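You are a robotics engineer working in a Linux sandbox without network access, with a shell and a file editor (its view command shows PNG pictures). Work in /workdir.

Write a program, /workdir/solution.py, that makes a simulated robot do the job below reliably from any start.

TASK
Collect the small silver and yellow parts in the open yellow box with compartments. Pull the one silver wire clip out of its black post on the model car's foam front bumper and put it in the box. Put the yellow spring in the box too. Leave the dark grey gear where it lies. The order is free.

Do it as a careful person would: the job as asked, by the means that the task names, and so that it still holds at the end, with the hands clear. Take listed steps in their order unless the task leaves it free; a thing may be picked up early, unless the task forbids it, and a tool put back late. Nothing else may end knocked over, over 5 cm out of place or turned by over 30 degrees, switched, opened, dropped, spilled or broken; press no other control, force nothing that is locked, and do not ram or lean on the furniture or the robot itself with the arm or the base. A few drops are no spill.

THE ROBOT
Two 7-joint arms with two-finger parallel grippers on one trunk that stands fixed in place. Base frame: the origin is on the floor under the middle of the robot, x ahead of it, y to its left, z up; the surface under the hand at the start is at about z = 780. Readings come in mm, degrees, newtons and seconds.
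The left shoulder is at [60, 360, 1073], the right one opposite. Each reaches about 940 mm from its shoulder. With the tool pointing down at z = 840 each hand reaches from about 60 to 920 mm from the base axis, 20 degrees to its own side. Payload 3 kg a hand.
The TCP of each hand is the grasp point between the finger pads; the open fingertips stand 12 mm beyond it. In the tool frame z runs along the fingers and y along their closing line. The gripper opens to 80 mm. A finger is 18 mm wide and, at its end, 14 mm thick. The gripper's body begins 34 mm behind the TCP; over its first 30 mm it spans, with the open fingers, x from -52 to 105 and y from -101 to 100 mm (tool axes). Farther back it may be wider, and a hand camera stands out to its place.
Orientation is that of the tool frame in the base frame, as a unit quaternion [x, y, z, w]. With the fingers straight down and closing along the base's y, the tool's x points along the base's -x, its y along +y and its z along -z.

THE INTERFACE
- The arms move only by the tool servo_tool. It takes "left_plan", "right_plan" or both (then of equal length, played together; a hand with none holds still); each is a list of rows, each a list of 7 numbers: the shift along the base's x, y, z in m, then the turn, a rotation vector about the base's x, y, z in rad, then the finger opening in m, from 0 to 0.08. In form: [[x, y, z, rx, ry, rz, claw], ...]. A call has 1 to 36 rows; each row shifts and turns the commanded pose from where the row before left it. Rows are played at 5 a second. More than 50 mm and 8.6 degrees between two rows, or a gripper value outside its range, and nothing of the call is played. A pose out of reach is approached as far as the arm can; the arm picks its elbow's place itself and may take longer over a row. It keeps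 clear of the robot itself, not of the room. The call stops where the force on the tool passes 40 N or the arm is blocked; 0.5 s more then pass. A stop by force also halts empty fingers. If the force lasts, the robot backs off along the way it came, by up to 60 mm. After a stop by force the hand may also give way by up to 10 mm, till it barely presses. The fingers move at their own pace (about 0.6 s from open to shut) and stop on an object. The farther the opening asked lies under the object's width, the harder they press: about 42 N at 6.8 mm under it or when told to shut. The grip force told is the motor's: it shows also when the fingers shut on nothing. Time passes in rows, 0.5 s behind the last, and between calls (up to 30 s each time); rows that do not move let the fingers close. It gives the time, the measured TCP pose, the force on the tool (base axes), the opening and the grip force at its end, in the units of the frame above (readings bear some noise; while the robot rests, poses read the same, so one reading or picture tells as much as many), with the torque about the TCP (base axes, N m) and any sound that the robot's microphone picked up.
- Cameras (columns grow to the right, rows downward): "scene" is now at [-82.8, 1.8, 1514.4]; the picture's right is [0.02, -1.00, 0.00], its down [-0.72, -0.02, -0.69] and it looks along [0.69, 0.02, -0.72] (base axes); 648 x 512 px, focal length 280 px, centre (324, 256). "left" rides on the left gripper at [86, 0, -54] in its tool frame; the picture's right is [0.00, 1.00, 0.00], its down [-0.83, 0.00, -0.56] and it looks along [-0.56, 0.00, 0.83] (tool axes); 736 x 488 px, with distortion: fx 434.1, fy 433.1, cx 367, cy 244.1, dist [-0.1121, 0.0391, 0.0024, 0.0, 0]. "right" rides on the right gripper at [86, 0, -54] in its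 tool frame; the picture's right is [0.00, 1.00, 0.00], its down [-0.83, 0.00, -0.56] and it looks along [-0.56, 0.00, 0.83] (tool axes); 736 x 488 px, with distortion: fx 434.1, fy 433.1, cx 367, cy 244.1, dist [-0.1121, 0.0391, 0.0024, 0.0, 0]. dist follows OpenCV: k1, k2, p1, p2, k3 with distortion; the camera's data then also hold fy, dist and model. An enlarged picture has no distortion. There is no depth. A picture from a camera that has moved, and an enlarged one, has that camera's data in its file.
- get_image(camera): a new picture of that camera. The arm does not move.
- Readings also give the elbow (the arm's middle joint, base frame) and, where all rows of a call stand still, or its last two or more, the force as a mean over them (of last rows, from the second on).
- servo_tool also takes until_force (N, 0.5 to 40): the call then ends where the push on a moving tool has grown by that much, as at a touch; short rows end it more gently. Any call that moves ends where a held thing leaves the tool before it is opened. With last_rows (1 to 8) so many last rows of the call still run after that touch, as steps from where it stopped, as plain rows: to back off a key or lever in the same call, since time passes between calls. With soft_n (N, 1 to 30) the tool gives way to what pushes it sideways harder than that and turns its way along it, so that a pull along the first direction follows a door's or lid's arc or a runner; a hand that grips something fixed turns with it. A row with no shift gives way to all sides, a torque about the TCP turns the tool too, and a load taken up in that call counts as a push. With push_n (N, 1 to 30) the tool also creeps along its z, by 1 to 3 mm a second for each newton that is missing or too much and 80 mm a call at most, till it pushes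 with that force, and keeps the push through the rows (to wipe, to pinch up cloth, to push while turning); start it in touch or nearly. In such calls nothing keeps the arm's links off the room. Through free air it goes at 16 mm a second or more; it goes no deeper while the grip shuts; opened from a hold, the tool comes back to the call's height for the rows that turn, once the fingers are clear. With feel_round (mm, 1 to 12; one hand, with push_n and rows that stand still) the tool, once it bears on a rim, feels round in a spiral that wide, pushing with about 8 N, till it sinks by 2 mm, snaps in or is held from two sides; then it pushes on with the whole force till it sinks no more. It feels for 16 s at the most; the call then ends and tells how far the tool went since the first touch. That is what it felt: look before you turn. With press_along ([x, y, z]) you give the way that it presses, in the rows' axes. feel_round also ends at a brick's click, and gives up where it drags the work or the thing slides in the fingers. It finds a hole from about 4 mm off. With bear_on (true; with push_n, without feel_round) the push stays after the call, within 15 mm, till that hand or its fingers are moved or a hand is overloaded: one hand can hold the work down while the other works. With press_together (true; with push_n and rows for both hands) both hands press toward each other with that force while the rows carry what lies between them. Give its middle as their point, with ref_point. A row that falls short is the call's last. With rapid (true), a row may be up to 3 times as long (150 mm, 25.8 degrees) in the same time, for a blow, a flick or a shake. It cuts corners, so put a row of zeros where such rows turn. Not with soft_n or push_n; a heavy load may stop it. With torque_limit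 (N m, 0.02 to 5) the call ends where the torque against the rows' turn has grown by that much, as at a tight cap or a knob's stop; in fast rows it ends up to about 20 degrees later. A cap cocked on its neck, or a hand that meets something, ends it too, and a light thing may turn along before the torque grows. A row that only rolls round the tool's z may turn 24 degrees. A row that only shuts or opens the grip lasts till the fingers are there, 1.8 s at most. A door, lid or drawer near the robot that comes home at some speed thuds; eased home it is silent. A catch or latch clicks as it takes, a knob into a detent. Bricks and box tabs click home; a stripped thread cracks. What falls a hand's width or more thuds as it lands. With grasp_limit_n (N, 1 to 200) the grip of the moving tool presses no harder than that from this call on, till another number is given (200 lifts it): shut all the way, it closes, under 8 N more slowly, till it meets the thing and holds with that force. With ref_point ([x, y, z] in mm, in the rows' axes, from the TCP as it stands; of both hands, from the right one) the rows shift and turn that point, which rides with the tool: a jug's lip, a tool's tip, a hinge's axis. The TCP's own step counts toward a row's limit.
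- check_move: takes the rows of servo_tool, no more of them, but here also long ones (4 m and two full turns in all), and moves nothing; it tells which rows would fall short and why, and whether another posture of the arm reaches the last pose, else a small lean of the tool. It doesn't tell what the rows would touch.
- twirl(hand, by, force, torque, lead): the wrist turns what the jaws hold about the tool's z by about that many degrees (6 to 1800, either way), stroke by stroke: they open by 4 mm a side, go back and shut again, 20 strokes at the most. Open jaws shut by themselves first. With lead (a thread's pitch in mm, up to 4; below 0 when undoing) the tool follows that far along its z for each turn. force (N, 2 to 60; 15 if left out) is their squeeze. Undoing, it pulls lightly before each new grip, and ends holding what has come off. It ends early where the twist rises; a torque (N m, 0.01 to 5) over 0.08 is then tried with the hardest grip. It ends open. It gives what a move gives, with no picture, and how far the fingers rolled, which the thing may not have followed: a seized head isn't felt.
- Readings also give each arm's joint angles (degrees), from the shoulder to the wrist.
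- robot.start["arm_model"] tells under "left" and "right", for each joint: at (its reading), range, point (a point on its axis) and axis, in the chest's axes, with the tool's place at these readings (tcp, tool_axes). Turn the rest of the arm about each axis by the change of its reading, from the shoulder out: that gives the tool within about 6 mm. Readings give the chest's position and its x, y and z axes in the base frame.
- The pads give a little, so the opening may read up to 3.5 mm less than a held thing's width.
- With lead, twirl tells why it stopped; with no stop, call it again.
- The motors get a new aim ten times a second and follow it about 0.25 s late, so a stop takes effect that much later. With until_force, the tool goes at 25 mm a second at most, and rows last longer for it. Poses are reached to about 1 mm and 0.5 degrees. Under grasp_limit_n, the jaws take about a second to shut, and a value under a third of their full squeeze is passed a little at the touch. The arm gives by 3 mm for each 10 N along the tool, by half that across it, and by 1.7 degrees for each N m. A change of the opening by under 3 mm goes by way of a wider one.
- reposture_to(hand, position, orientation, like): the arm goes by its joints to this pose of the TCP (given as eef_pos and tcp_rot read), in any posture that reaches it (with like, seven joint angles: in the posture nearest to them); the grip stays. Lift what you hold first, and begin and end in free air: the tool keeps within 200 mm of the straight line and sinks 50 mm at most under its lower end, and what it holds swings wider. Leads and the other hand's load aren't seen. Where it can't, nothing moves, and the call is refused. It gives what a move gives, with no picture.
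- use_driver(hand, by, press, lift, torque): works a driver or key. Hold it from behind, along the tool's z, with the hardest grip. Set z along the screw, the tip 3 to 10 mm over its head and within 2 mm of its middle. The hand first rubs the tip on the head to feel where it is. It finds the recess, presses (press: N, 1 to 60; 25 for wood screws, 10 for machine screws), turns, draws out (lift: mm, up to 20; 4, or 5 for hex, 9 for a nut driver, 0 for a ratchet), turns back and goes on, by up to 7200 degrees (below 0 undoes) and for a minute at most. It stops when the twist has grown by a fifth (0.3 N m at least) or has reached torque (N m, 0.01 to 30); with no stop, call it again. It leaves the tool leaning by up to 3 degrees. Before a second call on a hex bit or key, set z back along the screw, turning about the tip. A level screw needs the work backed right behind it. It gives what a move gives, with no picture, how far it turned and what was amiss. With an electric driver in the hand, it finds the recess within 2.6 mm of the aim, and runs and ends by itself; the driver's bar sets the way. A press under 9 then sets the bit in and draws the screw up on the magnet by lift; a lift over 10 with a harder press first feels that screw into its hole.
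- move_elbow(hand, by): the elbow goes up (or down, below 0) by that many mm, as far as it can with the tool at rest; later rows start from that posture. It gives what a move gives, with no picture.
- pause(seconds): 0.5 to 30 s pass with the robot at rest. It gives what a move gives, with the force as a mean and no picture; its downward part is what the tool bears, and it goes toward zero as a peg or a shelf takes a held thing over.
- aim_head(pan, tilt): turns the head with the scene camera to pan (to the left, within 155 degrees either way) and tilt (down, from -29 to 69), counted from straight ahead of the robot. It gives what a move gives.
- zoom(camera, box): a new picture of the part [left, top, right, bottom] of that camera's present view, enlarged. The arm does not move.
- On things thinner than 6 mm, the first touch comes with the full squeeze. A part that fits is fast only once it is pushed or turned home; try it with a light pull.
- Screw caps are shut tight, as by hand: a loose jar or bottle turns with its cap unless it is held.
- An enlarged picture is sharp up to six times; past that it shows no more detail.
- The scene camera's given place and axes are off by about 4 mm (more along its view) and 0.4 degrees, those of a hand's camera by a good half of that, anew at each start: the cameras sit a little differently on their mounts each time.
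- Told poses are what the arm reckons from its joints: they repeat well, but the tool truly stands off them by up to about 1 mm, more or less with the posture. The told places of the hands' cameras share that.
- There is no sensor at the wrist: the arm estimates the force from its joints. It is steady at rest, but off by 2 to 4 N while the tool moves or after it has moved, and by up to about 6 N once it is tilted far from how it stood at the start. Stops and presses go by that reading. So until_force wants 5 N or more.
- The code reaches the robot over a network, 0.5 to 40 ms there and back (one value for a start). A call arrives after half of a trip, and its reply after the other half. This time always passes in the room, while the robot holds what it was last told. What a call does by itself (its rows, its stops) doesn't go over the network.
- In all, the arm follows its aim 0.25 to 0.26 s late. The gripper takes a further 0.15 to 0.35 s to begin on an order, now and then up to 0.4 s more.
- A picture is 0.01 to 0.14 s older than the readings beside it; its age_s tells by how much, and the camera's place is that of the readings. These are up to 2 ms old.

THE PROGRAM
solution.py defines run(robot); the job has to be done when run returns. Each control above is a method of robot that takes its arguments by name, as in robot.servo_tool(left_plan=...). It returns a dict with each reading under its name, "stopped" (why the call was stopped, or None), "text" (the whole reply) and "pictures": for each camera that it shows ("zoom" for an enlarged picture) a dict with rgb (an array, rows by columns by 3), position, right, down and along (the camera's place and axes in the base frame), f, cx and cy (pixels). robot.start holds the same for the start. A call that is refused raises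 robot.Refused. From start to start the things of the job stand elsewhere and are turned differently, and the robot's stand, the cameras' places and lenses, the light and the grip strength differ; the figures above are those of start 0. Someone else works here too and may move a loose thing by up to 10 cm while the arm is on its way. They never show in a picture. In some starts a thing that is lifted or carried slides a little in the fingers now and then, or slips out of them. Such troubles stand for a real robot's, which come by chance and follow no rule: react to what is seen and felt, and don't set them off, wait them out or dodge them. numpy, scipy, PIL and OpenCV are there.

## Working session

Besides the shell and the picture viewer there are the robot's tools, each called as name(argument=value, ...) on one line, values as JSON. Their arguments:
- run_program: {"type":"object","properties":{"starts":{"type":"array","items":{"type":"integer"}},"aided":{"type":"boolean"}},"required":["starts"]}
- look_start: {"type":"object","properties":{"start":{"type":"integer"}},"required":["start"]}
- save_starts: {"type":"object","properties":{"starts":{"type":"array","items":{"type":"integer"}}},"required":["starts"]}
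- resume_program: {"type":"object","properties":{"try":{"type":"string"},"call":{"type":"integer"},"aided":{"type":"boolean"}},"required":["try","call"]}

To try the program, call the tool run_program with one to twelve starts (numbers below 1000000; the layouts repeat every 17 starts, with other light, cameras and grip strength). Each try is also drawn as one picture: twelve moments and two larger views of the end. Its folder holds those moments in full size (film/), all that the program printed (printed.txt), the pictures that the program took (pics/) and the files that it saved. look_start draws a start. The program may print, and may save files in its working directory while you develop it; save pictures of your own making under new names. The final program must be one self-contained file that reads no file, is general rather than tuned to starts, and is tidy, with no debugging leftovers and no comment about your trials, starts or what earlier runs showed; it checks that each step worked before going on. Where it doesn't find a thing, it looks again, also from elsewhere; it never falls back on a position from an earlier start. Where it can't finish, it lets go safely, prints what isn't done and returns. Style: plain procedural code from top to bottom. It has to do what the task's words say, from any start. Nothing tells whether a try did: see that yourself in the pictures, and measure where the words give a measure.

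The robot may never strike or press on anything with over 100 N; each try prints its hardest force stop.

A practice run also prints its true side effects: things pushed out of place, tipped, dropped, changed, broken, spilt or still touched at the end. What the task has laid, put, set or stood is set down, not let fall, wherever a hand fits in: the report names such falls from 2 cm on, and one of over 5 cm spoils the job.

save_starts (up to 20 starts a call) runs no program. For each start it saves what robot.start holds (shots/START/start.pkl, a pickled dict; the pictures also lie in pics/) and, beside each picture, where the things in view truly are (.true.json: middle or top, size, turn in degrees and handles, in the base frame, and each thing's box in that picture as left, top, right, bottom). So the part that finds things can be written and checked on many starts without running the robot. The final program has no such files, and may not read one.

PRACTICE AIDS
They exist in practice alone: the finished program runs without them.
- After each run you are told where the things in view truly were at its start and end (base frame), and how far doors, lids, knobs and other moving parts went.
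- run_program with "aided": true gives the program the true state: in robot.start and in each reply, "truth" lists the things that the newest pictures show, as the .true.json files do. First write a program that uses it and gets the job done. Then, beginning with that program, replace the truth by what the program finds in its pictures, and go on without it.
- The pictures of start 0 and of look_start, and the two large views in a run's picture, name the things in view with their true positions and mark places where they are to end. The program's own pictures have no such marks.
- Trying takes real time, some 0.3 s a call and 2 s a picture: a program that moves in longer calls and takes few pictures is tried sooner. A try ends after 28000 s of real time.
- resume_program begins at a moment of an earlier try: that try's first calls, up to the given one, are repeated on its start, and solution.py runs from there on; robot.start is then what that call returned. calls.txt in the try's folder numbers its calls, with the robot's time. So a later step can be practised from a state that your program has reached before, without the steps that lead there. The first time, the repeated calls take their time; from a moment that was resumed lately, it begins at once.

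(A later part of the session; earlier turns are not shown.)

run_program(starts=[53,54,55,56,57,58,59,60,61,62,63,64])

```text
start 53: the program ran to its end; ended at 110 s after 85 calls; force stops 0; side effects: none; picture: runs/050_start53/film.png
truly, at the start (base frame, mm): front left body pad middle [790.0, 137.0, 922.0], turned to -0.0 degrees (shut -12.0, open 12.0); body clip middle [786.0, 137.0, 912.0], turned -90.0 degrees; parts tray middle [407.0, 228.0, 795.0], turned -42.0 degrees; shock spring middle [520.0, -160.0, 802.0], turned -90.0 degrees; black battery plug middle [789.0, -104.0, 888.0], turned -90.0 degrees; black battery lead middle [836.0, -81.0, 923.0]; motor fan rotor middle [779.0, -50.0, 876.0], turned to 0.0 degrees (shut 0.0, open 360.0); left battery strap middle [804.0, -165.0, 881.0], turned to -0.0 degrees (shut 0.0, open 100.0); rear left wheel nut middle [700.0, -276.0, 880.0], turned -90.0 degrees; rear left body pad middle [750.0, -334.0, 955.0], turned to -0.0 degrees (shut -12.0, open 12.0); rear left wheel hub middle [712.0, -276.0, 880.0], turned to 0.0 degrees (shut 0.0, open 360.0); battery pack middle [804.0, -170.0, 867.0], turned -90.0 degrees; rear left wheel middle [722.0, -276.0, 880.0], turned -90.0 degrees; rear left tyre warmer middle [722.0, -276.0, 879.0], turned -90.0 degrees; front left wheel nut middle [700.0, 54.0, 880.0], turned -90.0 degrees; front left wheel hub middle [712.0, 54.0, 880.0], turned to -0.0 degrees (shut 0.0, open 360.0)
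truly, at the end (base frame, mm): front left body pad middle [790.0, 137.0, 922.0], turned to 1.0 degrees (shut -12.0, open 12.0); body clip middle [412.0, 183.0, 785.0], turned -132.0 degrees; parts tray middle [407.0, 228.0, 795.0], turned -42.0 degrees; shock spring middle [415.0, 247.0, 806.0], turned -72.0 degrees; microfibre cloth middle [461.0, 779.0, 783.0], its own corners [[284.0, 937.0, 783.0], [305.0, 614.0, 784.0], [627.0, 628.0, 783.0], [607.0, 950.0, 785.0]], 100% lying open; socket screw middle [385.0, 292.0, 786.0], turned 69.0 degrees; hex driver middle [697.0, -584.0, 792.0], turned 4.0 degrees; hex driver middle [700.0, -552.0, 792.0], turned 1.0 degrees; hex driver middle [703.0, -520.0, 792.0], turned -2.0 degrees; socket screw middle [438.0, 272.0, 786.0], turned 140.0 degrees; wheel wrench middle [660.0, -660.0, 793.0], turned -6.0 degrees; pinion gear middle [460.0, -260.0, 787.0], turned -90.0 degrees; socket screw middle [367.0, 225.0, 786.0], turned 24.0 degrees; sponge middle [710.0, 460.0, 796.0]
truly, parts that move: front left body pad turns from -12 (shut) to 12 (open) degrees: -0 at the start, -0 to 1 on the way, 1 at the end; motor fan rotor turns from 0 (shut) to 360 (open) degrees: 0 at the start, 0 to 0 on the way, -0 at the end; left battery strap turns from 0 (shut) to 100 (open) degrees: -0 at the start, -0 to -0 on the way, -0 at the end; rear left body pad turns from -12 (shut) to 12 (open) degrees: -0 at the start, -0 to -0 on the way, -0 at the end; rear left wheel hub turns from 0 (shut) to 360 (open) degrees: 0 at the start, 0 to 0 on the way, 0 at the end; front left wheel hub turns from 0 (shut) to 360 (open) degrees: -0 at the start, -0 to -0 on the way, -0 at the end; front left steering knuckle turns from -18 (shut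) to 18 (open) degrees: 0 at the start, 0 to 0 on the way, 0 at the end; middle body pad turns from -4 (shut) to 44 (open) degrees: -0 at the start, -0 to -0 on the way, -0 at the end

start 54: the program ran to its end; ended at 234 s after 177 calls; force stops 0; side effects: none; picture: runs/050_start54/film.png
truly, at the start (base frame, mm): front left body pad middle [840.0, 137.0, 922.0], turned to -0.0 degrees (shut -12.0, open 12.0); body clip middle [836.0, 137.0, 912.0], turned -90.0 degrees; parts tray middle [416.0, -99.0, 795.0], turned -144.0 degrees; shock spring middle [570.0, -160.0, 802.0], turned -90.0 degrees; rear left wheel nut middle [750.0, -276.0, 880.0], turned -90.0 degrees; rear left wheel hub middle [762.0, -276.0, 880.0], turned to 0.0 degrees (shut 0.0, open 360.0); rear left wheel middle [772.0, -276.0, 880.0], turned -90.0 degrees; rear left tyre warmer middle [772.0, -276.0, 879.0], turned -90.0 degrees; pinion gear middle [510.0, -260.0, 787.0], turned -90.0 degrees; socket screw middle [453.0, -138.0, 786.0], turned 38.0 degrees; socket screw middle [483.0, -90.0, 786.0], turned -33.0 degrees; black battery plug middle [839.0, -104.0, 888.0], turned -90.0 degrees; left battery strap middle [854.0, -165.0, 881.0], turned to -0.0 degrees (shut 0.0, open 100.0); motor fan rotor middle [829.0, -50.0, 876.0], turned to 0.0 degrees (shut 0.0, open 360.0); battery pack middle [854.0, -170.0, 867.0], turned -90.0 degrees; socket screw middle [421.0, -59.0, 786.0], turned -78.0 degrees
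truly, at the end (base frame, mm): front left body pad middle [840.0, 137.0, 922.0], turned to 1.2 degrees (shut -12.0, open 12.0); body clip middle [366.0, -101.0, 788.0], turned -143.0 degrees; parts tray middle [416.0, -99.0, 795.0], turned -144.0 degrees; shock spring middle [435.0, -115.0, 806.0], turned -84.0 degrees; microfibre cloth middle [511.0, 779.0, 783.0], its own corners [[334.0, 937.0, 783.0], [355.0, 614.0, 784.0], [677.0, 628.0, 783.0], [657.0, 950.0, 785.0]], 100% lying open; hex driver middle [747.0, -584.0, 792.0], turned 4.0 degrees; hex driver middle [750.0, -552.0, 792.0], turned 1.0 degrees; pinion gear middle [510.0, -260.0, 787.0], turned -90.0 degrees; hex driver middle [753.0, -520.0, 792.0], turned -2.0 degrees
truly, parts that move: front left body pad turns from -12 (shut) to 12 (open) degrees: -0 at the start, -0 to 1.2 on the way, 1.2 at the end; rear left wheel hub turns from 0 (shut) to 360 (open) degrees: 0 at the start, 0 to 0 on the way, 0 at the end; left battery strap turns from 0 (shut) to 100 (open) degrees: -0 at the start, -0 to -0 on the way, -0 at the end; motor fan rotor turns from 0 (shut) to 360 (open) degrees: 0 at the start, 0 to 0 on the way, 0 at the end; front left wheel hub turns from 0 (shut) to 360 (open) degrees: -0 at the start, -0 to -0 on the way, -0 at the end; front left steering knuckle turns from -18 (shut) to 18 (open) degrees: 0 at the start, 0 to 0 on the way, 0 at the end; middle body pad turns from -4 (shut) to 44 (open) degrees: -0 at the start, -0 to -0 on the way, -0 at the end; car power button slides from 0 (shut) to 2 (open) mm: -0 at the start, -0 to -0 on the way, -0 at the end

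start 55: the program ran to its end; ended at 175 s after 140 calls; force stops 0; side effects: none; picture: runs/050_start55/film.png
truly, at the start (base frame, mm): front left body pad middle [790.0, 187.0, 922.0], turned to -0.0 degrees (shut -12.0, open 12.0); body clip middle [786.0, 187.0, 912.0], turned -90.0 degrees; parts tray middle [344.0, -124.0, 795.0], turned -2.0 degrees; shock spring middle [520.0, -110.0, 802.0], turned -90.0 degrees; rear left body pad middle [750.0, -284.0, 955.0], turned to -0.0 degrees (shut -12.0, open 12.0); rear left wheel nut middle [700.0, -226.0, 880.0], turned -90.0 degrees; rear left wheel hub middle [712.0, -226.0, 880.0], turned to 0.0 degrees (shut 0.0, open 360.0); rear left wheel middle [722.0, -226.0, 880.0], turned -90.0 degrees; rear left tyre warmer middle [721.0, -226.0, 879.0], turned -90.0 degrees; left battery strap middle [803.0, -115.0, 881.0], turned to -0.0 degrees (shut 0.0, open 100.0); pinion gear middle [460.0, -210.0, 787.0], turned -90.0 degrees; black battery plug middle [788.0, -54.0, 888.0], turned -90.0 degrees; battery pack middle [803.0, -120.0, 867.0], turned -90.0 degrees; dry grass stalk middle [647.0, -298.0, 784.0], turned -112.0 degrees; leaf crumb middle [715.0, -196.0, 784.0], turned -112.0 degrees; front left wheel nut middle [700.0, 104.0, 880.0], turned -90.0 degrees
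truly, at the end (base frame, mm): front left body pad middle [790.0, 188.0, 922.0], turned to -8.0 degrees (shut -12.0, open 12.0); body clip middle [385.0, -143.0, 788.0], turned -14.0 degrees; parts tray middle [344.0, -124.0, 795.0], turned -2.0 degrees; shock spring middle [337.0, -104.0, 806.0], turned -31.0 degrees; hex driver middle [697.0, -534.0, 792.0], turned 4.0 degrees; hex driver middle [700.0, -502.0, 792.0], turned 1.0 degrees; microfibre cloth middle [461.0, 829.0, 783.0], its own corners [[284.0, 987.0, 783.0], [305.0, 664.0, 784.0], [628.0, 678.0, 783.0], [607.0, 1000.0, 785.0]], 100% lying open; wheel wrench middle [660.0, -610.0, 793.0], turned -6.0 degrees; hex driver middle [703.0, -470.0, 792.0], turned -2.0 degrees; sponge middle [710.0, 510.0, 796.0]
truly, parts that move: front left body pad turns from -12 (shut) to 12 (open) degrees: -0 at the start, -8 to -0 on the way, -8 at the end; rear left body pad turns from -12 (shut) to 12 (open) degrees: -0 at the start, -0 to -0 on the way, -0 at the end; rear left wheel hub turns from 0 (shut) to 360 (open) degrees: 0 at the start, 0 to 0 on the way, 0 at the end; left battery strap turns from 0 (shut) to 100 (open) degrees: -0 at the start, -0 to -0 on the way, -0 at the end; front left wheel hub turns from 0 (shut) to 360 (open) degrees: -0 at the start, -0 to -0 on the way, -0 at the end; front left steering knuckle turns from -18 (shut) to 18 (open) degrees: 0 at the start, 0 to 0 on the way, 0 at the end; middle body pad turns from -4 (shut) to 44 (open) degrees: -0 at the start, -0 to -0 on the way, -0 at the end; motor fan rotor turns from 0 (shut) to 360 (open) degrees: 0 at the start, 0 to 0 on the way, 0 at the end

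start 56: the program ran to its end; ended at 126 s after 85 calls; force stops 0; side effects: none; picture: runs/050_start56/film.png
truly, at the start (base frame, mm): front left body pad middle [790.0, 137.0, 922.0], turned to -0.0 degrees (shut -12.0, open 12.0); body clip middle [786.0, 137.0, 912.0], turned -90.0 degrees; parts tray middle [342.0, -80.0, 795.0], turned -154.0 degrees; shock spring middle [520.0, -160.0, 802.0], turned -90.0 degrees; rear left wheel nut middle [700.0, -276.0, 880.0], turned -90.0 degrees; pinion gear middle [460.0, -260.0, 787.0], turned -90.0 degrees; rear left wheel hub middle [711.0, -276.0, 880.0], turned to 0.0 degrees (shut 0.0, open 360.0); rear left wheel middle [722.0, -276.0, 880.0], turned -90.0 degrees; rear left tyre warmer middle [721.0, -276.0, 879.0], turned -90.0 degrees; rear left body pad middle [750.0, -334.0, 955.0], turned to -0.0 degrees (shut -12.0, open 12.0); dry grass stalk middle [647.0, -348.0, 784.0], turned -112.0 degrees; black battery plug middle [788.0, -104.0, 888.0], turned -90.0 degrees; left battery strap middle [803.0, -165.0, 881.0], turned to -0.0 degrees (shut 0.0, open 100.0); leaf crumb middle [715.0, -246.0, 784.0], turned -112.0 degrees; battery pack middle [803.0, -170.0, 867.0], turned -90.0 degrees; motor fan rotor middle [779.0, -50.0, 876.0], turned to 0.0 degrees (shut 0.0, open 360.0)
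truly, at the end (base frame, mm): front left body pad middle [790.0, 137.0, 922.0], turned to 3.9 degrees (shut -12.0, open 12.0); body clip middle [297.0, -67.0, 785.0], turned 114.0 degrees; parts tray middle [342.0, -80.0, 795.0], turned -154.0 degrees; shock spring middle [357.0, -96.0, 806.0], turned -4.0 degrees; microfibre cloth middle [461.0, 779.0, 783.0], its own corners [[284.0, 937.0, 783.0], [305.0, 614.0, 784.0], [628.0, 628.0, 783.0], [607.0, 950.0, 785.0]], 100% lying open; hex driver middle [697.0, -584.0, 792.0], turned 4.0 degrees; hex driver middle [700.0, -552.0, 792.0], turned 1.0 degrees; hex driver middle [703.0, -520.0, 792.0], turned -2.0 degrees; wheel wrench middle [660.0, -660.0, 793.0], turned -6.0 degrees; pinion gear middle [460.0, -260.0, 787.0], turned -90.0 degrees; sponge middle [710.0, 460.0, 796.0]
truly, parts that move: front left body pad turns from -12 (shut) to 12 (open) degrees: -0 at the start, -0 to 3.9 on the way, 3.9 at the end; rear left wheel hub turns from 0 (shut) to 360 (open) degrees: 0 at the start, 0 to 0 on the way, 0 at the end; rear left body pad turns from -12 (shut) to 12 (open) degrees: -0 at the start, -0 to -0 on the way, -0 at the end; left battery strap turns from 0 (shut) to 100 (open) degrees: -0 at the start, -0 to -0 on the way, -0 at the end; motor fan rotor turns from 0 (shut) to 360 (open) degrees: 0 at the start, 0 to 0 on the way, -0 at the end; front left wheel hub turns from 0 (shut) to 360 (open) degrees: -0 at the start, -0 to -0 on the way, -0 at the end; front left steering knuckle turns from -18 (shut) to 18 (open) degrees: 0 at the start, 0 to 0 on the way, 0 at the end; middle body pad turns from -4 (shut) to 44 (open) degrees: -0 at the start, -0 to -0 on the way, -0 at the end

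start 57: the program ran to its end; ended at 112 s after 85 calls; force stops 0; side effects: none; picture: runs/050_start57/film.png
truly, at the start (base frame, mm): front left body pad middle [790.0, 87.0, 922.0], turned to -0.0 degrees (shut -12.0, open 12.0); body clip middle [786.0, 87.0, 912.0], turned -90.0 degrees; parts tray middle [343.0, -147.0, 795.0], turned 38.0 degrees; shock spring middle [520.0, -210.0, 802.0], turned -90.0 degrees; rear left body pad middle [750.0, -384.0, 955.0], turned to -0.0 degrees (shut -12.0, open 12.0); rear left wheel nut middle [700.0, -326.0, 880.0], turned -90.0 degrees; rear left wheel hub middle [712.0, -326.0, 880.0], turned to 0.0 degrees (shut 0.0, open 360.0); dusting brush middle [730.0, 290.0, 791.0], turned -4.0 degrees; rear left wheel middle [722.0, -326.0, 880.0], turned -90.0 degrees; sponge middle [710.0, 410.0, 796.0]; rear left tyre warmer middle [722.0, -326.0, 879.0], turned -90.0 degrees; leaf crumb middle [671.0, 100.0, 784.0], turned -112.0 degrees; front left wheel nut middle [700.0, 4.0, 880.0], turned -90.0 degrees; front left wheel hub middle [712.0, 4.0, 880.0], turned to -0.0 degrees (shut 0.0, open 360.0); front left wheel middle [722.0, 4.0, 880.0], turned -90.0 degrees; front left tyre warmer middle [722.0, 4.0, 879.0], turned -90.0 degrees
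truly, at the end (base frame, mm): front left body pad middle [790.0, 87.0, 922.0], turned to 1.1 degrees (shut -12.0, open 12.0); body clip middle [401.0, -148.0, 785.0], turned -143.0 degrees; parts tray middle [343.0, -147.0, 795.0], turned 38.0 degrees; shock spring middle [323.0, -136.0, 806.0], turned -72.0 degrees; microfibre cloth middle [461.0, 729.0, 783.0], its own corners [[284.0, 887.0, 783.0], [305.0, 564.0, 784.0], [627.0, 578.0, 783.0], [607.0, 900.0, 785.0]], 100% lying open; pinion gear middle [460.0, -310.0, 787.0], turned -90.0 degrees; hex driver middle [703.0, -570.0, 792.0], turned -2.0 degrees; hex driver middle [700.0, -602.0, 792.0], turned 1.0 degrees; hex driver middle [697.0, -634.0, 792.0], turned 4.0 degrees; wheel wrench middle [660.0, -710.0, 793.0], turned -6.0 degrees; rear left wheel nut middle [700.0, -326.0, 880.0], turned -90.0 degrees
truly, parts that move: front left body pad turns from -12 (shut) to 12 (open) degrees: -0 at the start, -0 to 1.1 on the way, 1.1 at the end; rear left body pad turns from -12 (shut) to 12 (open) degrees: -0 at the start, -0 to -0 on the way, -0 at the end; rear left wheel hub turns from 0 (shut) to 360 (open) degrees: 0 at the start, 0 to 0 on the way, 0 at the end; front left wheel hub turns from 0 (shut) to 360 (open) degrees: -0 at the start, -0 to -0 on the way, -0 at the end; left battery strap turns from 0 (shut) to 100 (open) degrees: -0 at the start, -0 to -0 on the way, -0 at the end; motor fan rotor turns from 0 (shut) to 360 (open) degrees: 0 at the start, 0 to 0 on the way, -0 at the end; front left steering knuckle turns from -18 (shut) to 18 (open) degrees: 0 at the start, 0 to 0 on the way, 0 at the end; middle body pad turns from -4 (shut) to 44 (open) degrees: -0 at the start, -0 to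 -0 on the way, -0 at the end

start 58: the program ran to its end; ended at 115 s after 84 calls; force stops 0; side effects: none; picture: runs/050_start58/film.png
truly, at the start (base frame, mm): front left body pad middle [790.0, 137.0, 922.0], turned to -0.0 degrees (shut -12.0, open 12.0); body clip middle [786.0, 137.0, 912.0], turned -90.0 degrees; parts tray middle [471.0, 72.0, 795.0], turned -14.0 degrees; shock spring middle [520.0, -160.0, 802.0], turned -90.0 degrees; rear left body pad middle [750.0, -334.0, 955.0], turned to -0.0 degrees (shut -12.0, open 12.0); rear left wheel nut middle [700.0, -276.0, 880.0], turned -90.0 degrees; rear left wheel hub middle [711.0, -276.0, 880.0], turned to 0.0 degrees (shut 0.0, open 360.0); rear left wheel middle [722.0, -276.0, 880.0], turned -90.0 degrees; rear left tyre warmer middle [721.0, -276.0, 879.0], turned -90.0 degrees; black battery plug middle [788.0, -104.0, 888.0], turned -90.0 degrees; left battery strap middle [803.0, -165.0, 881.0], turned to -0.0 degrees (shut 0.0, open 100.0); pinion gear middle [460.0, -260.0, 787.0], turned -90.0 degrees; battery pack middle [803.0, -170.0, 867.0], turned -90.0 degrees; black battery lead middle [836.0, -81.0, 923.0]; motor fan rotor middle [779.0, -50.0, 876.0], turned to 0.0 degrees (shut 0.0, open 360.0); leaf crumb middle [715.0, -246.0, 784.0], turned -112.0 degrees
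truly, at the end (base frame, mm): front left body pad middle [790.0, 137.0, 922.0], turned to -3.6 degrees (shut -12.0, open 12.0); body clip middle [506.0, 25.0, 785.0], turned 167.0 degrees; parts tray middle [471.0, 72.0, 795.0], turned -14.0 degrees; shock spring middle [470.0, 94.0, 806.0], turned -44.0 degrees; microfibre cloth middle [461.0, 779.0, 783.0], its own corners [[284.0, 937.0, 783.0], [305.0, 614.0, 784.0], [628.0, 628.0, 783.0], [607.0, 950.0, 785.0]], 100% lying open; hex driver middle [697.0, -584.0, 792.0], turned 4.0 degrees; hex driver middle [700.0, -552.0, 792.0], turned 1.0 degrees; hex driver middle [703.0, -520.0, 792.0], turned -2.0 degrees; wheel wrench middle [660.0, -660.0, 793.0], turned -6.0 degrees; pinion gear middle [460.0, -260.0, 787.0], turned -90.0 degrees; sponge middle [710.0, 460.0, 796.0]
truly, parts that move: front left body pad turns from -12 (shut) to 12 (open) degrees: -0 at the start, -3.6 to -0 on the way, -3.6 at the end; rear left body pad turns from -12 (shut) to 12 (open) degrees: -0 at the start, -0 to -0 on the way, -0 at the end; rear left wheel hub turns from 0 (shut) to 360 (open) degrees: 0 at the start, 0 to 0 on the way, 0 at the end; left battery strap turns from 0 (shut) to 100 (open) degrees: -0 at the start, -0 to -0 on the way, -0 at the end; motor fan rotor turns from 0 (shut) to 360 (open) degrees: 0 at the start, 0 to 0 on the way, 0 at the end; front left wheel hub turns from 0 (shut) to 360 (open) degrees: -0 at the start, -0 to -0 on the way, -0 at the end; front left steering knuckle turns from -18 (shut) to 18 (open) degrees: 0 at the start, 0 to 0 on the way, 0 at the end; middle body pad turns from -4 (shut) to 44 (open) degrees: -0 at the start, -0 to -0 on the way, -0 at the end

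start 59: the program ran to its end; ended at 120 s after 84 calls; force stops 0; side effects: none; picture: runs/050_start59/film.png
truly, at the start (base frame, mm): front left body pad middle [790.0, 137.0, 922.0], turned to -0.0 degrees (shut -12.0, open 12.0); body clip middle [786.0, 137.0, 912.0], turned -90.0 degrees; parts tray middle [351.0, 63.0, 795.0], turned -159.0 degrees; shock spring middle [520.0, -160.0, 802.0], turned -90.0 degrees; rear left wheel nut middle [700.0, -276.0, 880.0], turned -90.0 degrees; rear left wheel hub middle [711.0, -276.0, 880.0], turned to 0.0 degrees (shut 0.0, open 360.0); front left wheel nut middle [700.0, 54.0, 880.0], turned -90.0 degrees; rear left wheel middle [722.0, -276.0, 880.0], turned -90.0 degrees; rear left tyre warmer middle [721.0, -276.0, 879.0], turned -90.0 degrees; front left wheel hub middle [712.0, 54.0, 880.0], turned to -0.0 degrees (shut 0.0, open 360.0); pinion gear middle [460.0, -260.0, 787.0], turned -90.0 degrees; front left wheel middle [722.0, 54.0, 880.0], turned -90.0 degrees; front left tyre warmer middle [722.0, 54.0, 879.0], turned -90.0 degrees; front left steering knuckle middle [732.0, 54.0, 882.0], turned to 0.0 degrees (shut -18.0, open 18.0); socket screw middle [418.0, 54.0, 786.0], turned -48.0 degrees; dusting brush middle [730.0, 340.0, 791.0], turned -4.0 degrees
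truly, at the end (base frame, mm): front left body pad middle [790.0, 137.0, 922.0], turned to -1.2 degrees (shut -12.0, open 12.0); body clip middle [309.0, 80.0, 785.0], turned 112.0 degrees; parts tray middle [351.0, 63.0, 795.0], turned -159.0 degrees; shock spring middle [367.0, 42.0, 806.0], turned -9.0 degrees; microfibre cloth middle [461.0, 779.0, 783.0], its own corners [[284.0, 937.0, 783.0], [305.0, 614.0, 784.0], [628.0, 628.0, 783.0], [607.0, 950.0, 785.0]], 100% lying open; hex driver middle [697.0, -584.0, 792.0], turned 4.0 degrees; hex driver middle [700.0, -552.0, 792.0], turned 1.0 degrees; hex driver middle [703.0, -520.0, 792.0], turned -2.0 degrees; wheel wrench middle [660.0, -660.0, 793.0], turned -6.0 degrees; pinion gear middle [460.0, -260.0, 787.0], turned -90.0 degrees; sponge middle [710.0, 460.0, 796.0]
truly, parts that move: front left body pad turns from -12 (shut) to 12 (open) degrees: -0 at the start, -1.2 to -0 on the way, -1.2 at the end; rear left wheel hub turns from 0 (shut) to 360 (open) degrees: 0 at the start, 0 to 0 on the way, 0 at the end; front left wheel hub turns from 0 (shut) to 360 (open) degrees: -0 at the start, -0 to -0 on the way, -0 at the end; front left steering knuckle turns from -18 (shut) to 18 (open) degrees: 0 at the start, 0 to 0 on the way, 0 at the end; left battery strap turns from 0 (shut) to 100 (open) degrees: -0 at the start, -0 to -0 on the way, -0 at the end; motor fan rotor turns from 0 (shut) to 360 (open) degrees: 0 at the start, 0 to 0 on the way, 0 at the end; middle body pad turns from -4 (shut) to 44 (open) degrees: -0 at the start, -0 to -0 on the way, -0 at the end; car power button slides from 0 (shut) to 2 (open) mm: -0 at the start, -0 to -0 on the way, -0 at the end

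start 60: the program ran to its end; ended at 114 s after 84 calls; force stops 0; side effects: none; picture: runs/050_start60/film.png
truly, at the start (base frame, mm): front left body pad middle [740.0, 187.0, 922.0], turned to -0.0 degrees (shut -12.0, open 12.0); body clip middle [736.0, 187.0, 912.0], turned -90.0 degrees; parts tray middle [389.0, 305.0, 795.0], turned -29.0 degrees; shock spring middle [470.0, -110.0, 802.0], turned -90.0 degrees; rear left wheel nut middle [650.0, -226.0, 880.0], turned -90.0 degrees; rear left wheel hub middle [662.0, -226.0, 880.0], turned to 0.0 degrees (shut 0.0, open 360.0); rear left wheel middle [672.0, -226.0, 880.0], turned -90.0 degrees; rear left tyre warmer middle [671.0, -226.0, 879.0], turned -90.0 degrees; black battery plug middle [738.0, -54.0, 888.0], turned -90.0 degrees; left battery strap middle [753.0, -115.0, 881.0], turned to -0.0 degrees (shut 0.0, open 100.0); motor fan rotor middle [729.0, 0.0, 876.0], turned to 0.0 degrees (shut 0.0, open 360.0); black battery lead middle [786.0, -31.0, 923.0]; battery pack middle [753.0, -120.0, 867.0], turned -90.0 degrees; front left wheel nut middle [650.0, 104.0, 880.0], turned -90.0 degrees; front left wheel hub middle [662.0, 104.0, 880.0], turned to -0.0 degrees (shut 0.0, open 360.0); front left wheel middle [672.0, 104.0, 880.0], turned -90.0 degrees
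truly, at the end (base frame, mm): front left body pad middle [740.0, 187.0, 922.0], turned to 1.1 degrees (shut -12.0, open 12.0); body clip middle [411.0, 251.0, 785.0], turned 149.0 degrees; parts tray middle [389.0, 305.0, 795.0], turned -29.0 degrees; shock spring middle [393.0, 325.0, 806.0], turned -71.0 degrees; socket screw middle [354.0, 362.0, 786.0], turned 82.0 degrees; socket screw middle [409.0, 355.0, 786.0], turned 152.0 degrees; hex driver middle [647.0, -534.0, 792.0], turned 4.0 degrees; hex driver middle [650.0, -502.0, 792.0], turned 1.0 degrees; wheel wrench middle [610.0, -610.0, 793.0], turned -6.0 degrees; hex driver middle [653.0, -470.0, 792.0], turned -2.0 degrees; socket screw middle [457.0, 324.0, 786.0], turned -25.0 degrees; socket screw middle [351.0, 293.0, 786.0], turned 37.0 degrees; microfibre cloth middle [411.0, 829.0, 783.0], its own corners [[234.0, 987.0, 783.0], [255.0, 664.0, 784.0], [578.0, 678.0, 783.0], [557.0, 1000.0, 785.0]], 100% lying open; sponge middle [660.0, 510.0, 796.0]; socket screw middle [405.0, 284.0, 786.0], turned 132.0 degrees; socket screw middle [434.0, 271.0, 786.0], turned -14.0 degrees
truly, parts that move: front left body pad turns from -12 (shut) to 12 (open) degrees: -0 at the start, -0 to 1.1 on the way, 1.1 at the end; rear left wheel hub turns from 0 (shut) to 360 (open) degrees: 0 at the start, 0 to 0 on the way, 0 at the end; left battery strap turns from 0 (shut) to 100 (open) degrees: -0 at the start, -0 to -0 on the way, -0 at the end; motor fan rotor turns from 0 (shut) to 360 (open) degrees: 0 at the start, 0 to 0 on the way, 0 at the end; front left wheel hub turns from 0 (shut) to 360 (open) degrees: -0 at the start, -0 to -0 on the way, -0 at the end; rear left body pad turns from -12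 (shut) to 12 (open) degrees: -0 at the start, -0 to -0 on the way, -0 at the end; front left steering knuckle turns from -18 (shut) to 18 (open) degrees: 0 at the start, 0 to 0 on the way, 0 at the end; middle body pad turns from -4 (shut) to 44 (open) degrees: -0 at the start, -0 to -0 on the way, -0 at the end

start 61: the program ran to its end; ended at 814 s after 701 calls; force stops 0; side effects: none; picture: runs/050_start61/film.png
truly, at the start (base frame, mm): front left body pad middle [790.0, 87.0, 922.0], turned to -0.0 degrees (shut -12.0, open 12.0); body clip middle [786.0, 87.0, 912.0], turned -90.0 degrees; parts tray middle [391.0, 5.0, 795.0], turned 128.0 degrees; shock spring middle [520.0, -210.0, 802.0], turned -90.0 degrees; rear left wheel nut middle [700.0, -326.0, 880.0], turned -90.0 degrees; rear left body pad middle [750.0, -384.0, 955.0], turned to -0.0 degrees (shut -12.0, open 12.0); rear left wheel hub middle [711.0, -326.0, 880.0], turned to 0.0 degrees (shut 0.0, open 360.0); rear left wheel middle [722.0, -326.0, 880.0], turned -90.0 degrees; rear left tyre warmer middle [721.0, -326.0, 879.0], turned -90.0 degrees; black battery plug middle [788.0, -154.0, 888.0], turned -90.0 degrees; left battery strap middle [803.0, -215.0, 881.0], turned to -0.0 degrees (shut 0.0, open 100.0); motor fan rotor middle [779.0, -100.0, 876.0], turned to 0.0 degrees (shut 0.0, open 360.0); black battery lead middle [836.0, -131.0, 923.0]; battery pack middle [803.0, -220.0, 867.0], turned -90.0 degrees; front left wheel nut middle [700.0, 4.0, 880.0], turned -90.0 degrees; pinion gear middle [460.0, -310.0, 787.0], turned -90.0 degrees
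truly, at the end (base frame, mm): front left body pad middle [790.0, 87.0, 922.0], turned to 1.0 degrees (shut -12.0, open 12.0); body clip middle [760.0, 80.0, 787.0], turned -123.0 degrees; parts tray middle [391.0, 5.0, 795.0], turned 128.0 degrees; shock spring middle [376.0, -14.0, 806.0], turned -82.0 degrees; microfibre cloth middle [461.0, 729.0, 783.0], its own corners [[284.0, 887.0, 783.0], [305.0, 564.0, 784.0], [628.0, 578.0, 783.0], [607.0, 900.0, 785.0]], 100% lying open; pinion gear middle [460.0, -310.0, 787.0], turned -90.0 degrees; hex driver middle [703.0, -570.0, 792.0], turned -2.0 degrees; hex driver middle [700.0, -602.0, 792.0], turned 1.0 degrees; hex driver middle [697.0, -634.0, 792.0], turned 4.0 degrees; wheel wrench middle [660.0, -710.0, 793.0], turned -6.0 degrees; rear left wheel nut middle [700.0, -326.0, 880.0], turned -90.0 degrees
truly, parts that move: front left body pad turns from -12 (shut) to 12 (open) degrees: -0 at the start, -0 to 1.1 on the way, 1 at the end; rear left body pad turns from -12 (shut) to 12 (open) degrees: -0 at the start, -0 to -0 on the way, -0 at the end; rear left wheel hub turns from 0 (shut) to 360 (open) degrees: 0 at the start, 0 to 0 on the way, 0 at the end; left battery strap turns from 0 (shut) to 100 (open) degrees: -0 at the start, -0 to -0 on the way, -0 at the end; motor fan rotor turns from 0 (shut) to 360 (open) degrees: 0 at the start, 0 to 0 on the way, 0 at the end; front left wheel hub turns from 0 (shut) to 360 (open) degrees: -0 at the start, -0 to -0 on the way, -0 at the end; front left steering knuckle turns from -18 (shut) to 18 (open) degrees: 0 at the start, 0 to 0 on the way, 0 at the end; car power button slides from 0 (shut) to 2 (open) mm: -0 at the start, -0 to -0 on the way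, -0 at the end
Not done: the wire clip was not seen in the box.

start 62: the program ran to its end; ended at 170 s after 140 calls; force stops 0; side effects: none; picture: runs/050_start62/film.png
truly, at the start (base frame, mm): front left body pad middle [790.0, 137.0, 922.0], turned to -0.0 degrees (shut -12.0, open 12.0); body clip middle [786.0, 137.0, 912.0], turned -90.0 degrees; parts tray middle [408.0, 225.0, 795.0], turned -19.0 degrees; shock spring middle [520.0, -160.0, 802.0], turned -90.0 degrees; socket screw middle [471.0, 256.0, 786.0], turned -14.0 degrees; socket screw middle [419.0, 278.0, 786.0], turned 163.0 degrees; socket screw middle [459.0, 200.0, 786.0], turned -3.0 degrees; socket screw middle [428.0, 207.0, 786.0], turned 143.0 degrees; rear left body pad middle [750.0, -334.0, 955.0], turned to -0.0 degrees (shut -12.0, open 12.0); rear left wheel nut middle [700.0, -276.0, 880.0], turned -90.0 degrees; rear left wheel hub middle [711.0, -276.0, 880.0], turned to 0.0 degrees (shut 0.0, open 360.0); rear left wheel middle [722.0, -276.0, 880.0], turned -90.0 degrees; rear left tyre warmer middle [721.0, -276.0, 879.0], turned -90.0 degrees; front left wheel nut middle [700.0, 54.0, 880.0], turned -90.0 degrees; pinion gear middle [460.0, -260.0, 787.0], turned -90.0 degrees; front left wheel hub middle [712.0, 54.0, 880.0], turned to -0.0 degrees (shut 0.0, open 360.0)
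truly, at the end (base frame, mm): front left body pad middle [790.0, 137.0, 922.0], turned to 0.0 degrees (shut -12.0, open 12.0); body clip middle [439.0, 184.0, 788.0], turned -15.0 degrees; parts tray middle [408.0, 225.0, 795.0], turned -19.0 degrees; shock spring middle [409.0, 245.0, 806.0], turned -48.0 degrees; microfibre cloth middle [461.0, 779.0, 783.0], its own corners [[284.0, 937.0, 783.0], [305.0, 614.0, 784.0], [628.0, 628.0, 783.0], [607.0, 950.0, 785.0]], 100% lying open; hex driver middle [697.0, -584.0, 792.0], turned 4.0 degrees; hex driver middle [700.0, -552.0, 792.0], turned 1.0 degrees; hex driver middle [703.0, -520.0, 792.0], turned -2.0 degrees; socket screw middle [419.0, 278.0, 786.0], turned 163.0 degrees; socket screw middle [362.0, 275.0, 786.0], turned 93.0 degrees; wheel wrench middle [660.0, -660.0, 793.0], turned -6.0 degrees; pinion gear middle [460.0, -260.0, 787.0], turned -90.0 degrees; socket screw middle [471.0, 256.0, 786.0], turned -14.0 degrees; sponge middle [710.0, 460.0, 796.0]
truly, parts that move: front left body pad turns from -12 (shut) to 12 (open) degrees: -0 at the start, -0 to -0 on the way, 0 at the end; rear left body pad turns from -12 (shut) to 12 (open) degrees: -0 at the start, -0 to -0 on the way, -0 at the end; rear left wheel hub turns from 0 (shut) to 360 (open) degrees: 0 at the start, 0 to 0 on the way, 0 at the end; front left wheel hub turns from 0 (shut) to 360 (open) degrees: -0 at the start, -0 to -0 on the way, -0 at the end; left battery strap turns from 0 (shut) to 100 (open) degrees: -0 at the start, -0 to -0 on the way, -0 at the end; motor fan rotor turns from 0 (shut) to 360 (open) degrees: 0 at the start, 0 to 0 on the way, -0 at the end; front left steering knuckle turns from -18 (shut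) to 18 (open) degrees: 0 at the start, 0 to 0 on the way, 0 at the end; front right steering knuckle turns from -18 (shut) to 18 (open) degrees: -0 at the start, -0 to -0 on the way, -0 at the end

start 63: the program ran to its end; ended at 122 s after 85 calls; force stops 0; side effects: none; picture: runs/050_start63/film.png
truly, at the start (base frame, mm): front left body pad middle [790.0, 87.0, 922.0], turned to -0.0 degrees (shut -12.0, open 12.0); body clip middle [786.0, 87.0, 912.0], turned -90.0 degrees; parts tray middle [428.0, -19.0, 795.0], turned -13.0 degrees; shock spring middle [520.0, -210.0, 802.0], turned -90.0 degrees; rear left wheel nut middle [700.0, -326.0, 880.0], turned -90.0 degrees; rear left wheel hub middle [711.0, -326.0, 880.0], turned to 0.0 degrees (shut 0.0, open 360.0); rear left wheel middle [722.0, -326.0, 880.0], turned -90.0 degrees; rear left body pad middle [750.0, -384.0, 955.0], turned to -0.0 degrees (shut -12.0, open 12.0); rear left tyre warmer middle [721.0, -326.0, 879.0], turned -90.0 degrees; pinion gear middle [460.0, -310.0, 787.0], turned -90.0 degrees; left battery strap middle [803.0, -215.0, 881.0], turned to -0.0 degrees (shut 0.0, open 100.0); black battery plug middle [788.0, -154.0, 888.0], turned -90.0 degrees; battery pack middle [803.0, -220.0, 867.0], turned -90.0 degrees; leaf crumb middle [715.0, -296.0, 784.0], turned -112.0 degrees; dry grass stalk middle [647.0, -398.0, 784.0], turned -112.0 degrees; plastic shaving middle [680.0, -375.0, 784.0], turned -112.0 degrees
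truly, at the end (base frame, mm): front left body pad middle [790.0, 87.0, 922.0], turned to 1.5 degrees (shut -12.0, open 12.0); body clip middle [465.0, -66.0, 785.0], turned 169.0 degrees; parts tray middle [428.0, -19.0, 795.0], turned -13.0 degrees; shock spring middle [426.0, 3.0, 806.0], turned -31.0 degrees; microfibre cloth middle [461.0, 729.0, 783.0], its own corners [[284.0, 887.0, 783.0], [305.0, 564.0, 784.0], [628.0, 578.0, 783.0], [607.0, 900.0, 785.0]], 100% lying open; pinion gear middle [460.0, -310.0, 787.0], turned -90.0 degrees; hex driver middle [703.0, -570.0, 792.0], turned -2.0 degrees; hex driver middle [700.0, -602.0, 792.0], turned 1.0 degrees; hex driver middle [697.0, -634.0, 792.0], turned 4.0 degrees; wheel wrench middle [660.0, -710.0, 793.0], turned -6.0 degrees; rear left wheel nut middle [700.0, -326.0, 880.0], turned -90.0 degrees
truly, parts that move: front left body pad turns from -12 (shut) to 12 (open) degrees: -0 at the start, -0 to 1.5 on the way, 1.5 at the end; rear left wheel hub turns from 0 (shut) to 360 (open) degrees: 0 at the start, 0 to 0 on the way, 0 at the end; rear left body pad turns from -12 (shut) to 12 (open) degrees: -0 at the start, -0 to -0 on the way, -0 at the end; left battery strap turns from 0 (shut) to 100 (open) degrees: -0 at the start, -0 to -0 on the way, -0 at the end; front left wheel hub turns from 0 (shut) to 360 (open) degrees: -0 at the start, -0 to -0 on the way, -0 at the end; front left steering knuckle turns from -18 (shut) to 18 (open) degrees: 0 at the start, 0 to 0 on the way, 0 at the end; motor fan rotor turns from 0 (shut) to 360 (open) degrees: 0 at the start, 0 to 0 on the way, 0 at the end; front right body pad turns from -12 (shut) to 12 (open) degrees: -0 at the start, -0 to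 -0 on the way, -0 at the end

start 64: the program ran to its end; ended at 139 s after 108 calls; force stops 0; side effects: none; picture: runs/050_start64/film.png
truly, at the start (base frame, mm): front left body pad middle [840.0, 137.0, 922.0], turned to -0.0 degrees (shut -12.0, open 12.0); body clip middle [836.0, 137.0, 912.0], turned -90.0 degrees; parts tray middle [488.0, 160.0, 795.0], turned 118.0 degrees; shock spring middle [570.0, -160.0, 802.0], turned -90.0 degrees; rear left wheel nut middle [750.0, -276.0, 880.0], turned -90.0 degrees; rear left wheel hub middle [761.0, -276.0, 880.0], turned to 0.0 degrees (shut 0.0, open 360.0); rear left wheel middle [772.0, -276.0, 880.0], turned -90.0 degrees; rear left tyre warmer middle [771.0, -276.0, 879.0], turned -90.0 degrees; pinion gear middle [510.0, -260.0, 787.0], turned -90.0 degrees; black battery plug middle [838.0, -104.0, 888.0], turned -90.0 degrees; left battery strap middle [853.0, -165.0, 881.0], turned to -0.0 degrees (shut 0.0, open 100.0); front left wheel nut middle [750.0, 54.0, 880.0], turned -90.0 degrees; motor fan rotor middle [829.0, -50.0, 876.0], turned to 0.0 degrees (shut 0.0, open 360.0); battery pack middle [853.0, -170.0, 867.0], turned -90.0 degrees; front left wheel hub middle [762.0, 54.0, 880.0], turned to -0.0 degrees (shut 0.0, open 360.0); socket screw middle [468.0, 213.0, 786.0], turned 134.0 degrees
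truly, at the end (base frame, mm): body clip middle [484.0, 209.0, 788.0], turned -37.0 degrees; parts tray middle [488.0, 160.0, 795.0], turned 118.0 degrees; shock spring middle [469.0, 142.0, 806.0], turned -86.0 degrees; microfibre cloth middle [511.0, 779.0, 783.0], its own corners [[334.0, 937.0, 783.0], [355.0, 614.0, 784.0], [678.0, 628.0, 783.0], [657.0, 950.0, 785.0]], 100% lying open; hex driver middle [747.0, -584.0, 792.0], turned 4.0 degrees; hex driver middle [750.0, -552.0, 792.0], turned 1.0 degrees; pinion gear middle [510.0, -260.0, 787.0], turned -90.0 degrees; hex driver middle [753.0, -520.0, 792.0], turned -2.0 degrees
truly, parts that move: front left body pad turns from -12 (shut) to 12 (open) degrees: -0 at the start, -0 to 0.8 on the way, 0.8 at the end; rear left wheel hub turns from 0 (shut) to 360 (open) degrees: 0 at the start, 0 to 0 on the way, 0 at the end; left battery strap turns from 0 (shut) to 100 (open) degrees: -0 at the start, -0 to -0 on the way, -0 at the end; motor fan rotor turns from 0 (shut) to 360 (open) degrees: 0 at the start, 0 to 0 on the way, -0 at the end; front left wheel hub turns from 0 (shut) to 360 (open) degrees: -0 at the start, -0 to -0 on the way, -0 at the end; front left steering knuckle turns from -18 (shut) to 18 (open) degrees: 0 at the start, 0 to 0 on the way, 0 at the end; car power button slides from 0 (shut) to 2 (open) mm: -0 at the start, -0 to -0 on the way, -0 at the end; front right body pad turns from -12 (shut) to 12 (open) degrees: -0 at the start, -0 to -0 on the way, -0 at the end
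```

View /workdir/runs/050_start61/film.png

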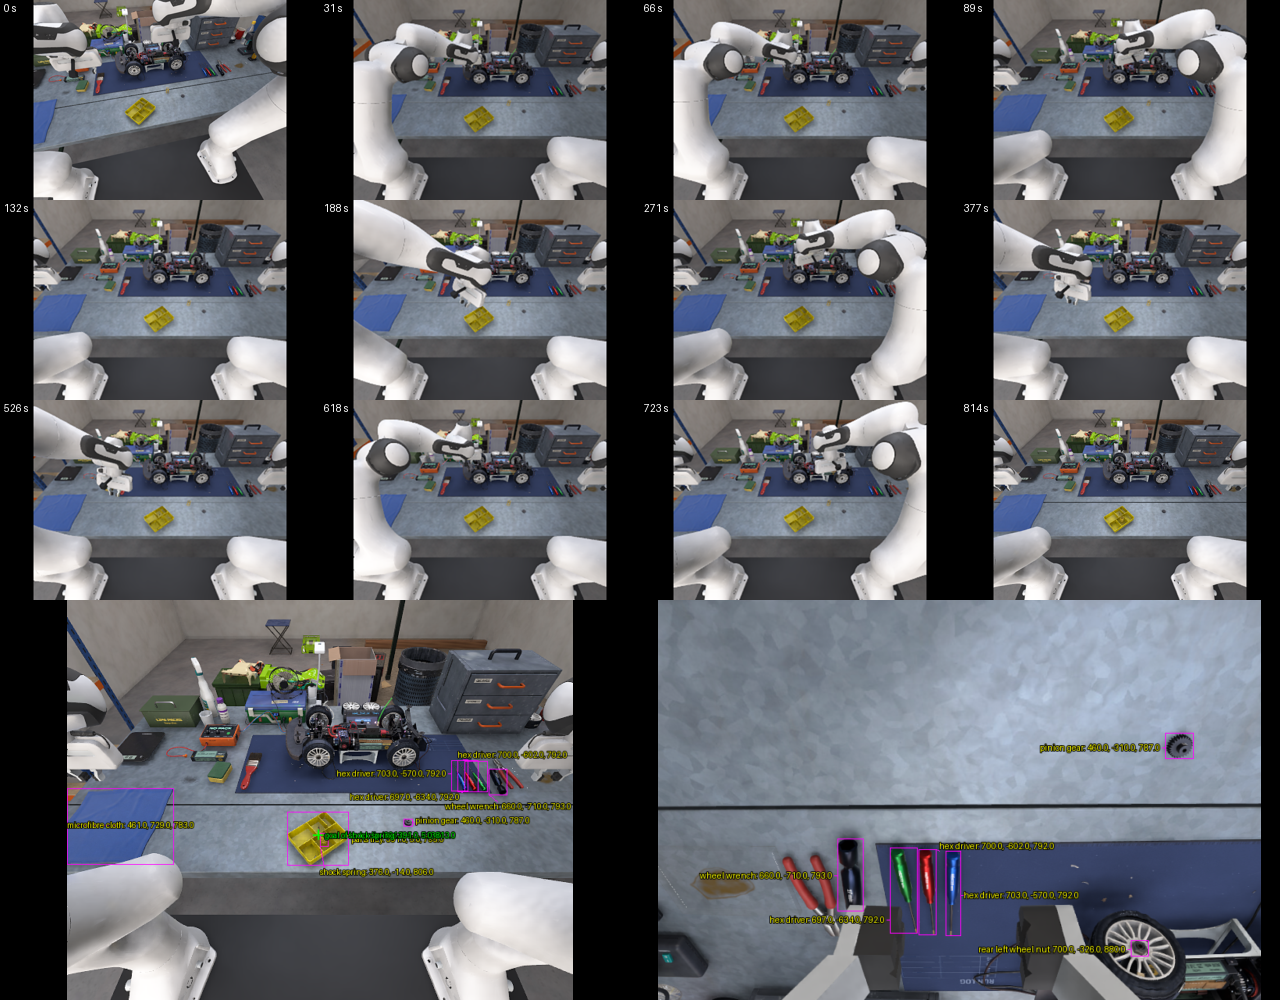

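```bash
cd /workdir; cat runs/050_start61/printed.txt; sed -n 1,110p runs/050_start61/calls.txt | awk '{printf "%s:%s:%s ", $1,$2,$4} END{print ""}'; ls runs/050_start61/pics/*.png | xargs -n1 basename | tr '\n' ' '
```

```text
Not done: the wire clip was not seen in the box.
1:3.5:servo_tool 2:7.0:servo_tool 3:8.2:aim_head 4:8.2:get_image 5:8.3:zoom 6:9.0:zoom 7:9.1:check_move 8:13.7:servo_tool 9:14.7:pause 10:14.7:zoom 11:18.2:servo_tool 12:19.2:pause 13:19.3:zoom 14:21.6:servo_tool 15:23.4:servo_tool 16:24.4:pause 17:24.4:zoom 18:25.8:servo_tool 19:26.8:pause 20:26.8:zoom 21:28.1:servo_tool 22:29.1:pause 23:29.2:zoom 24:31.5:servo_tool 25:33.4:servo_tool 26:36.1:servo_tool 27:37.7:servo_tool 28:39.5:servo_tool 29:41.4:servo_tool 30:43.9:servo_tool 31:44.7:servo_tool 32:49.4:servo_tool 33:49.4:zoom 34:54.4:servo_tool 35:55.5:pause 36:55.5:zoom 37:57.0:servo_tool 38:58.8:servo_tool 39:59.8:pause 40:59.8:zoom 41:61.2:servo_tool 42:62.2:pause 43:62.2:zoom 44:63.4:servo_tool 45:64.4:pause 46:64.4:zoom 47:66.1:check_move 48:66.1:check_move 49:67.1:servo_tool 50:69.0:servo_tool 51:70.0:pause 52:70.0:zoom 53:71.3:check_move 54:71.3:check_move 55:71.3:check_move 56:72.8:servo_tool 57:73.8:pause 58:73.9:zoom 59:75.0:check_move 60:77.0:servo_tool 61:78.0:pause 62:78.0:zoom 63:83.3:servo_tool 64:83.4:check_move 65:83.4:check_move 66:83.4:check_move 67:88.0:servo_tool 68:89.0:pause 69:89.0:zoom 70:91.1:pause 71:91.1:zoom 72:95.7:servo_tool 73:95.8:check_move 74:95.8:check_move 75:99.5:servo_tool 76:100.6:pause 77:100.6:zoom 78:101.7:check_move 79:101.8:check_move 80:101.8:check_move 81:102.9:servo_tool 82:104.0:pause 83:104.0:zoom 84:105.1:check_move 85:108.4:servo_tool 86:109.4:pause 87:109.5:zoom 88:110.6:check_move 89:113.5:servo_tool 90:114.5:pause 91:114.5:zoom 92:115.7:check_move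 93:117.8:servo_tool 94:118.8:pause 95:118.9:zoom 96:120.0:check_move 97:121.8:servo_tool 98:122.8:pause 99:122.8:zoom 100:124.0:check_move 101:126.2:servo_tool 102:127.2:pause 103:127.2:zoom 104:132.2:servo_tool 105:132.2:check_move 106:132.3:check_move 107:136.2:servo_tool 108:137.2:pause 109:137.2:zoom 110:142.2:servo_tool 
000_left.png 000_right.png 000_scene.png 005_scene.png 006_zoom.png 007_zoom.png 012_zoom.png 016_zoom.png 021_zoom.png 024_zoom.png 027_zoom.png 041_zoom.png 045_zoom.png 050_zoom.png 053_zoom.png 056_zoom.png 063_zoom.png 070_zoom.png 075_zoom.png 084_zoom.png 086_zoom.png 093_zoom.png 100_zoom.png 105_zoom.png 110_zoom.png 114_zoom.png 119_zoom.png 123_zoom.png 130_zoom.png 137_zoom.png 144_zoom.png 146_zoom.png 148_zoom.png 150_zoom.png 155_zoom.png 159_zoom.png 165_zoom.png 171_zoom.png 175_zoom.png 180_zoom.png 184_zoom.png 189_zoom.png 193_zoom.png 195_zoom.png 197_zoom.png 201_zoom.png 204_zoom.png 206_zoom.png 208_zoom.png 211_zoom.png 215_zoom.png 219_zoom.png 222_zoom.png 225_zoom.png 229_zoom.png 233_zoom.png 236_zoom.png 239_zoom.png 246_zoom.png 252_zoom.png 256_zoom.png 264_zoom.png 270_zoom.png 277_zoom.png 281_zoom.png 285_zoom.png 289_zoom.png 294_zoom.png 298_zoom.png 305_zoom.png 311_zoom.png 317_zoom.png 319_zoom.png 321_zoom.png 326_zoom.png 330_zoom.png 335_zoom.png 341_zoom.png 345_zoom.png 349_zoom.png 353_zoom.png 358_zoom.png 362_zoom.png 364_zoom.png 366_zoom.png 370_zoom.png 372_zoom.png 374_zoom.png 376_zoom.png 379_zoom.png 384_zoom.png 387_zoom.png 390_zoom.png 393_zoom.png 396_zoom.png 401_zoom.png 404_zoom.png 407_zoom.png 413_zoom.png 419_zoom.png 423_zoom.png 431_zoom.png 433_zoom.png 439_zoom.png 445_zoom.png 450_zoom.png 454_zoom.png 458_zoom.png 462_zoom.png 466_zoom.png 473_zoom.png 479_zoom.png 485_zoom.png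 487_zoom.png 489_zoom.png 493_zoom.png 498_zoom.png 503_zoom.png 508_zoom.png 512_zoom.png 516_zoom.png 521_zoom.png 525_zoom.png 529_zoom.png 531_zoom.png 533_zoom.png 535_zoom.png 539_zoom.png 541_zoom.png 543_zoom.png 545_zoom.png 548_zoom.png 553_zoom.png 556_zoom.png 559_zoom.png 562_zoom.png 565_zoom.png 569_zoom.png 572_zoom.png 575_zoom.png 582_zoom.png 588_zoom.png 592_zoom.png 599_zoom.png 605_zoom.png 612_zoom.png 616_zoom.png 620_zoom.png 624_zoom.png 628_zoom.png 632_zoom.png 639_zoom.png 645_zoom.png 647_zoom.png 649_zoom.png 655_zoom.png 657_zoom.png 659_zoom.png 661_zoom.png 665_zoom.png 669_zoom.png 675_zoom.png 680_zoom.png 684_zoom.png 688_zoom.png 692_zoom.png 696_zoom.png 700_zoom.png 702_zoom.png 704_zoom.png 709_zoom.png 711_zoom.png 713_zoom.png 715_zoom.png 717_zoom.png 718_zoom.png 722_zoom.png 727_zoom.png 733_zoom.png 744_zoom.png 753_zoom.png 
```

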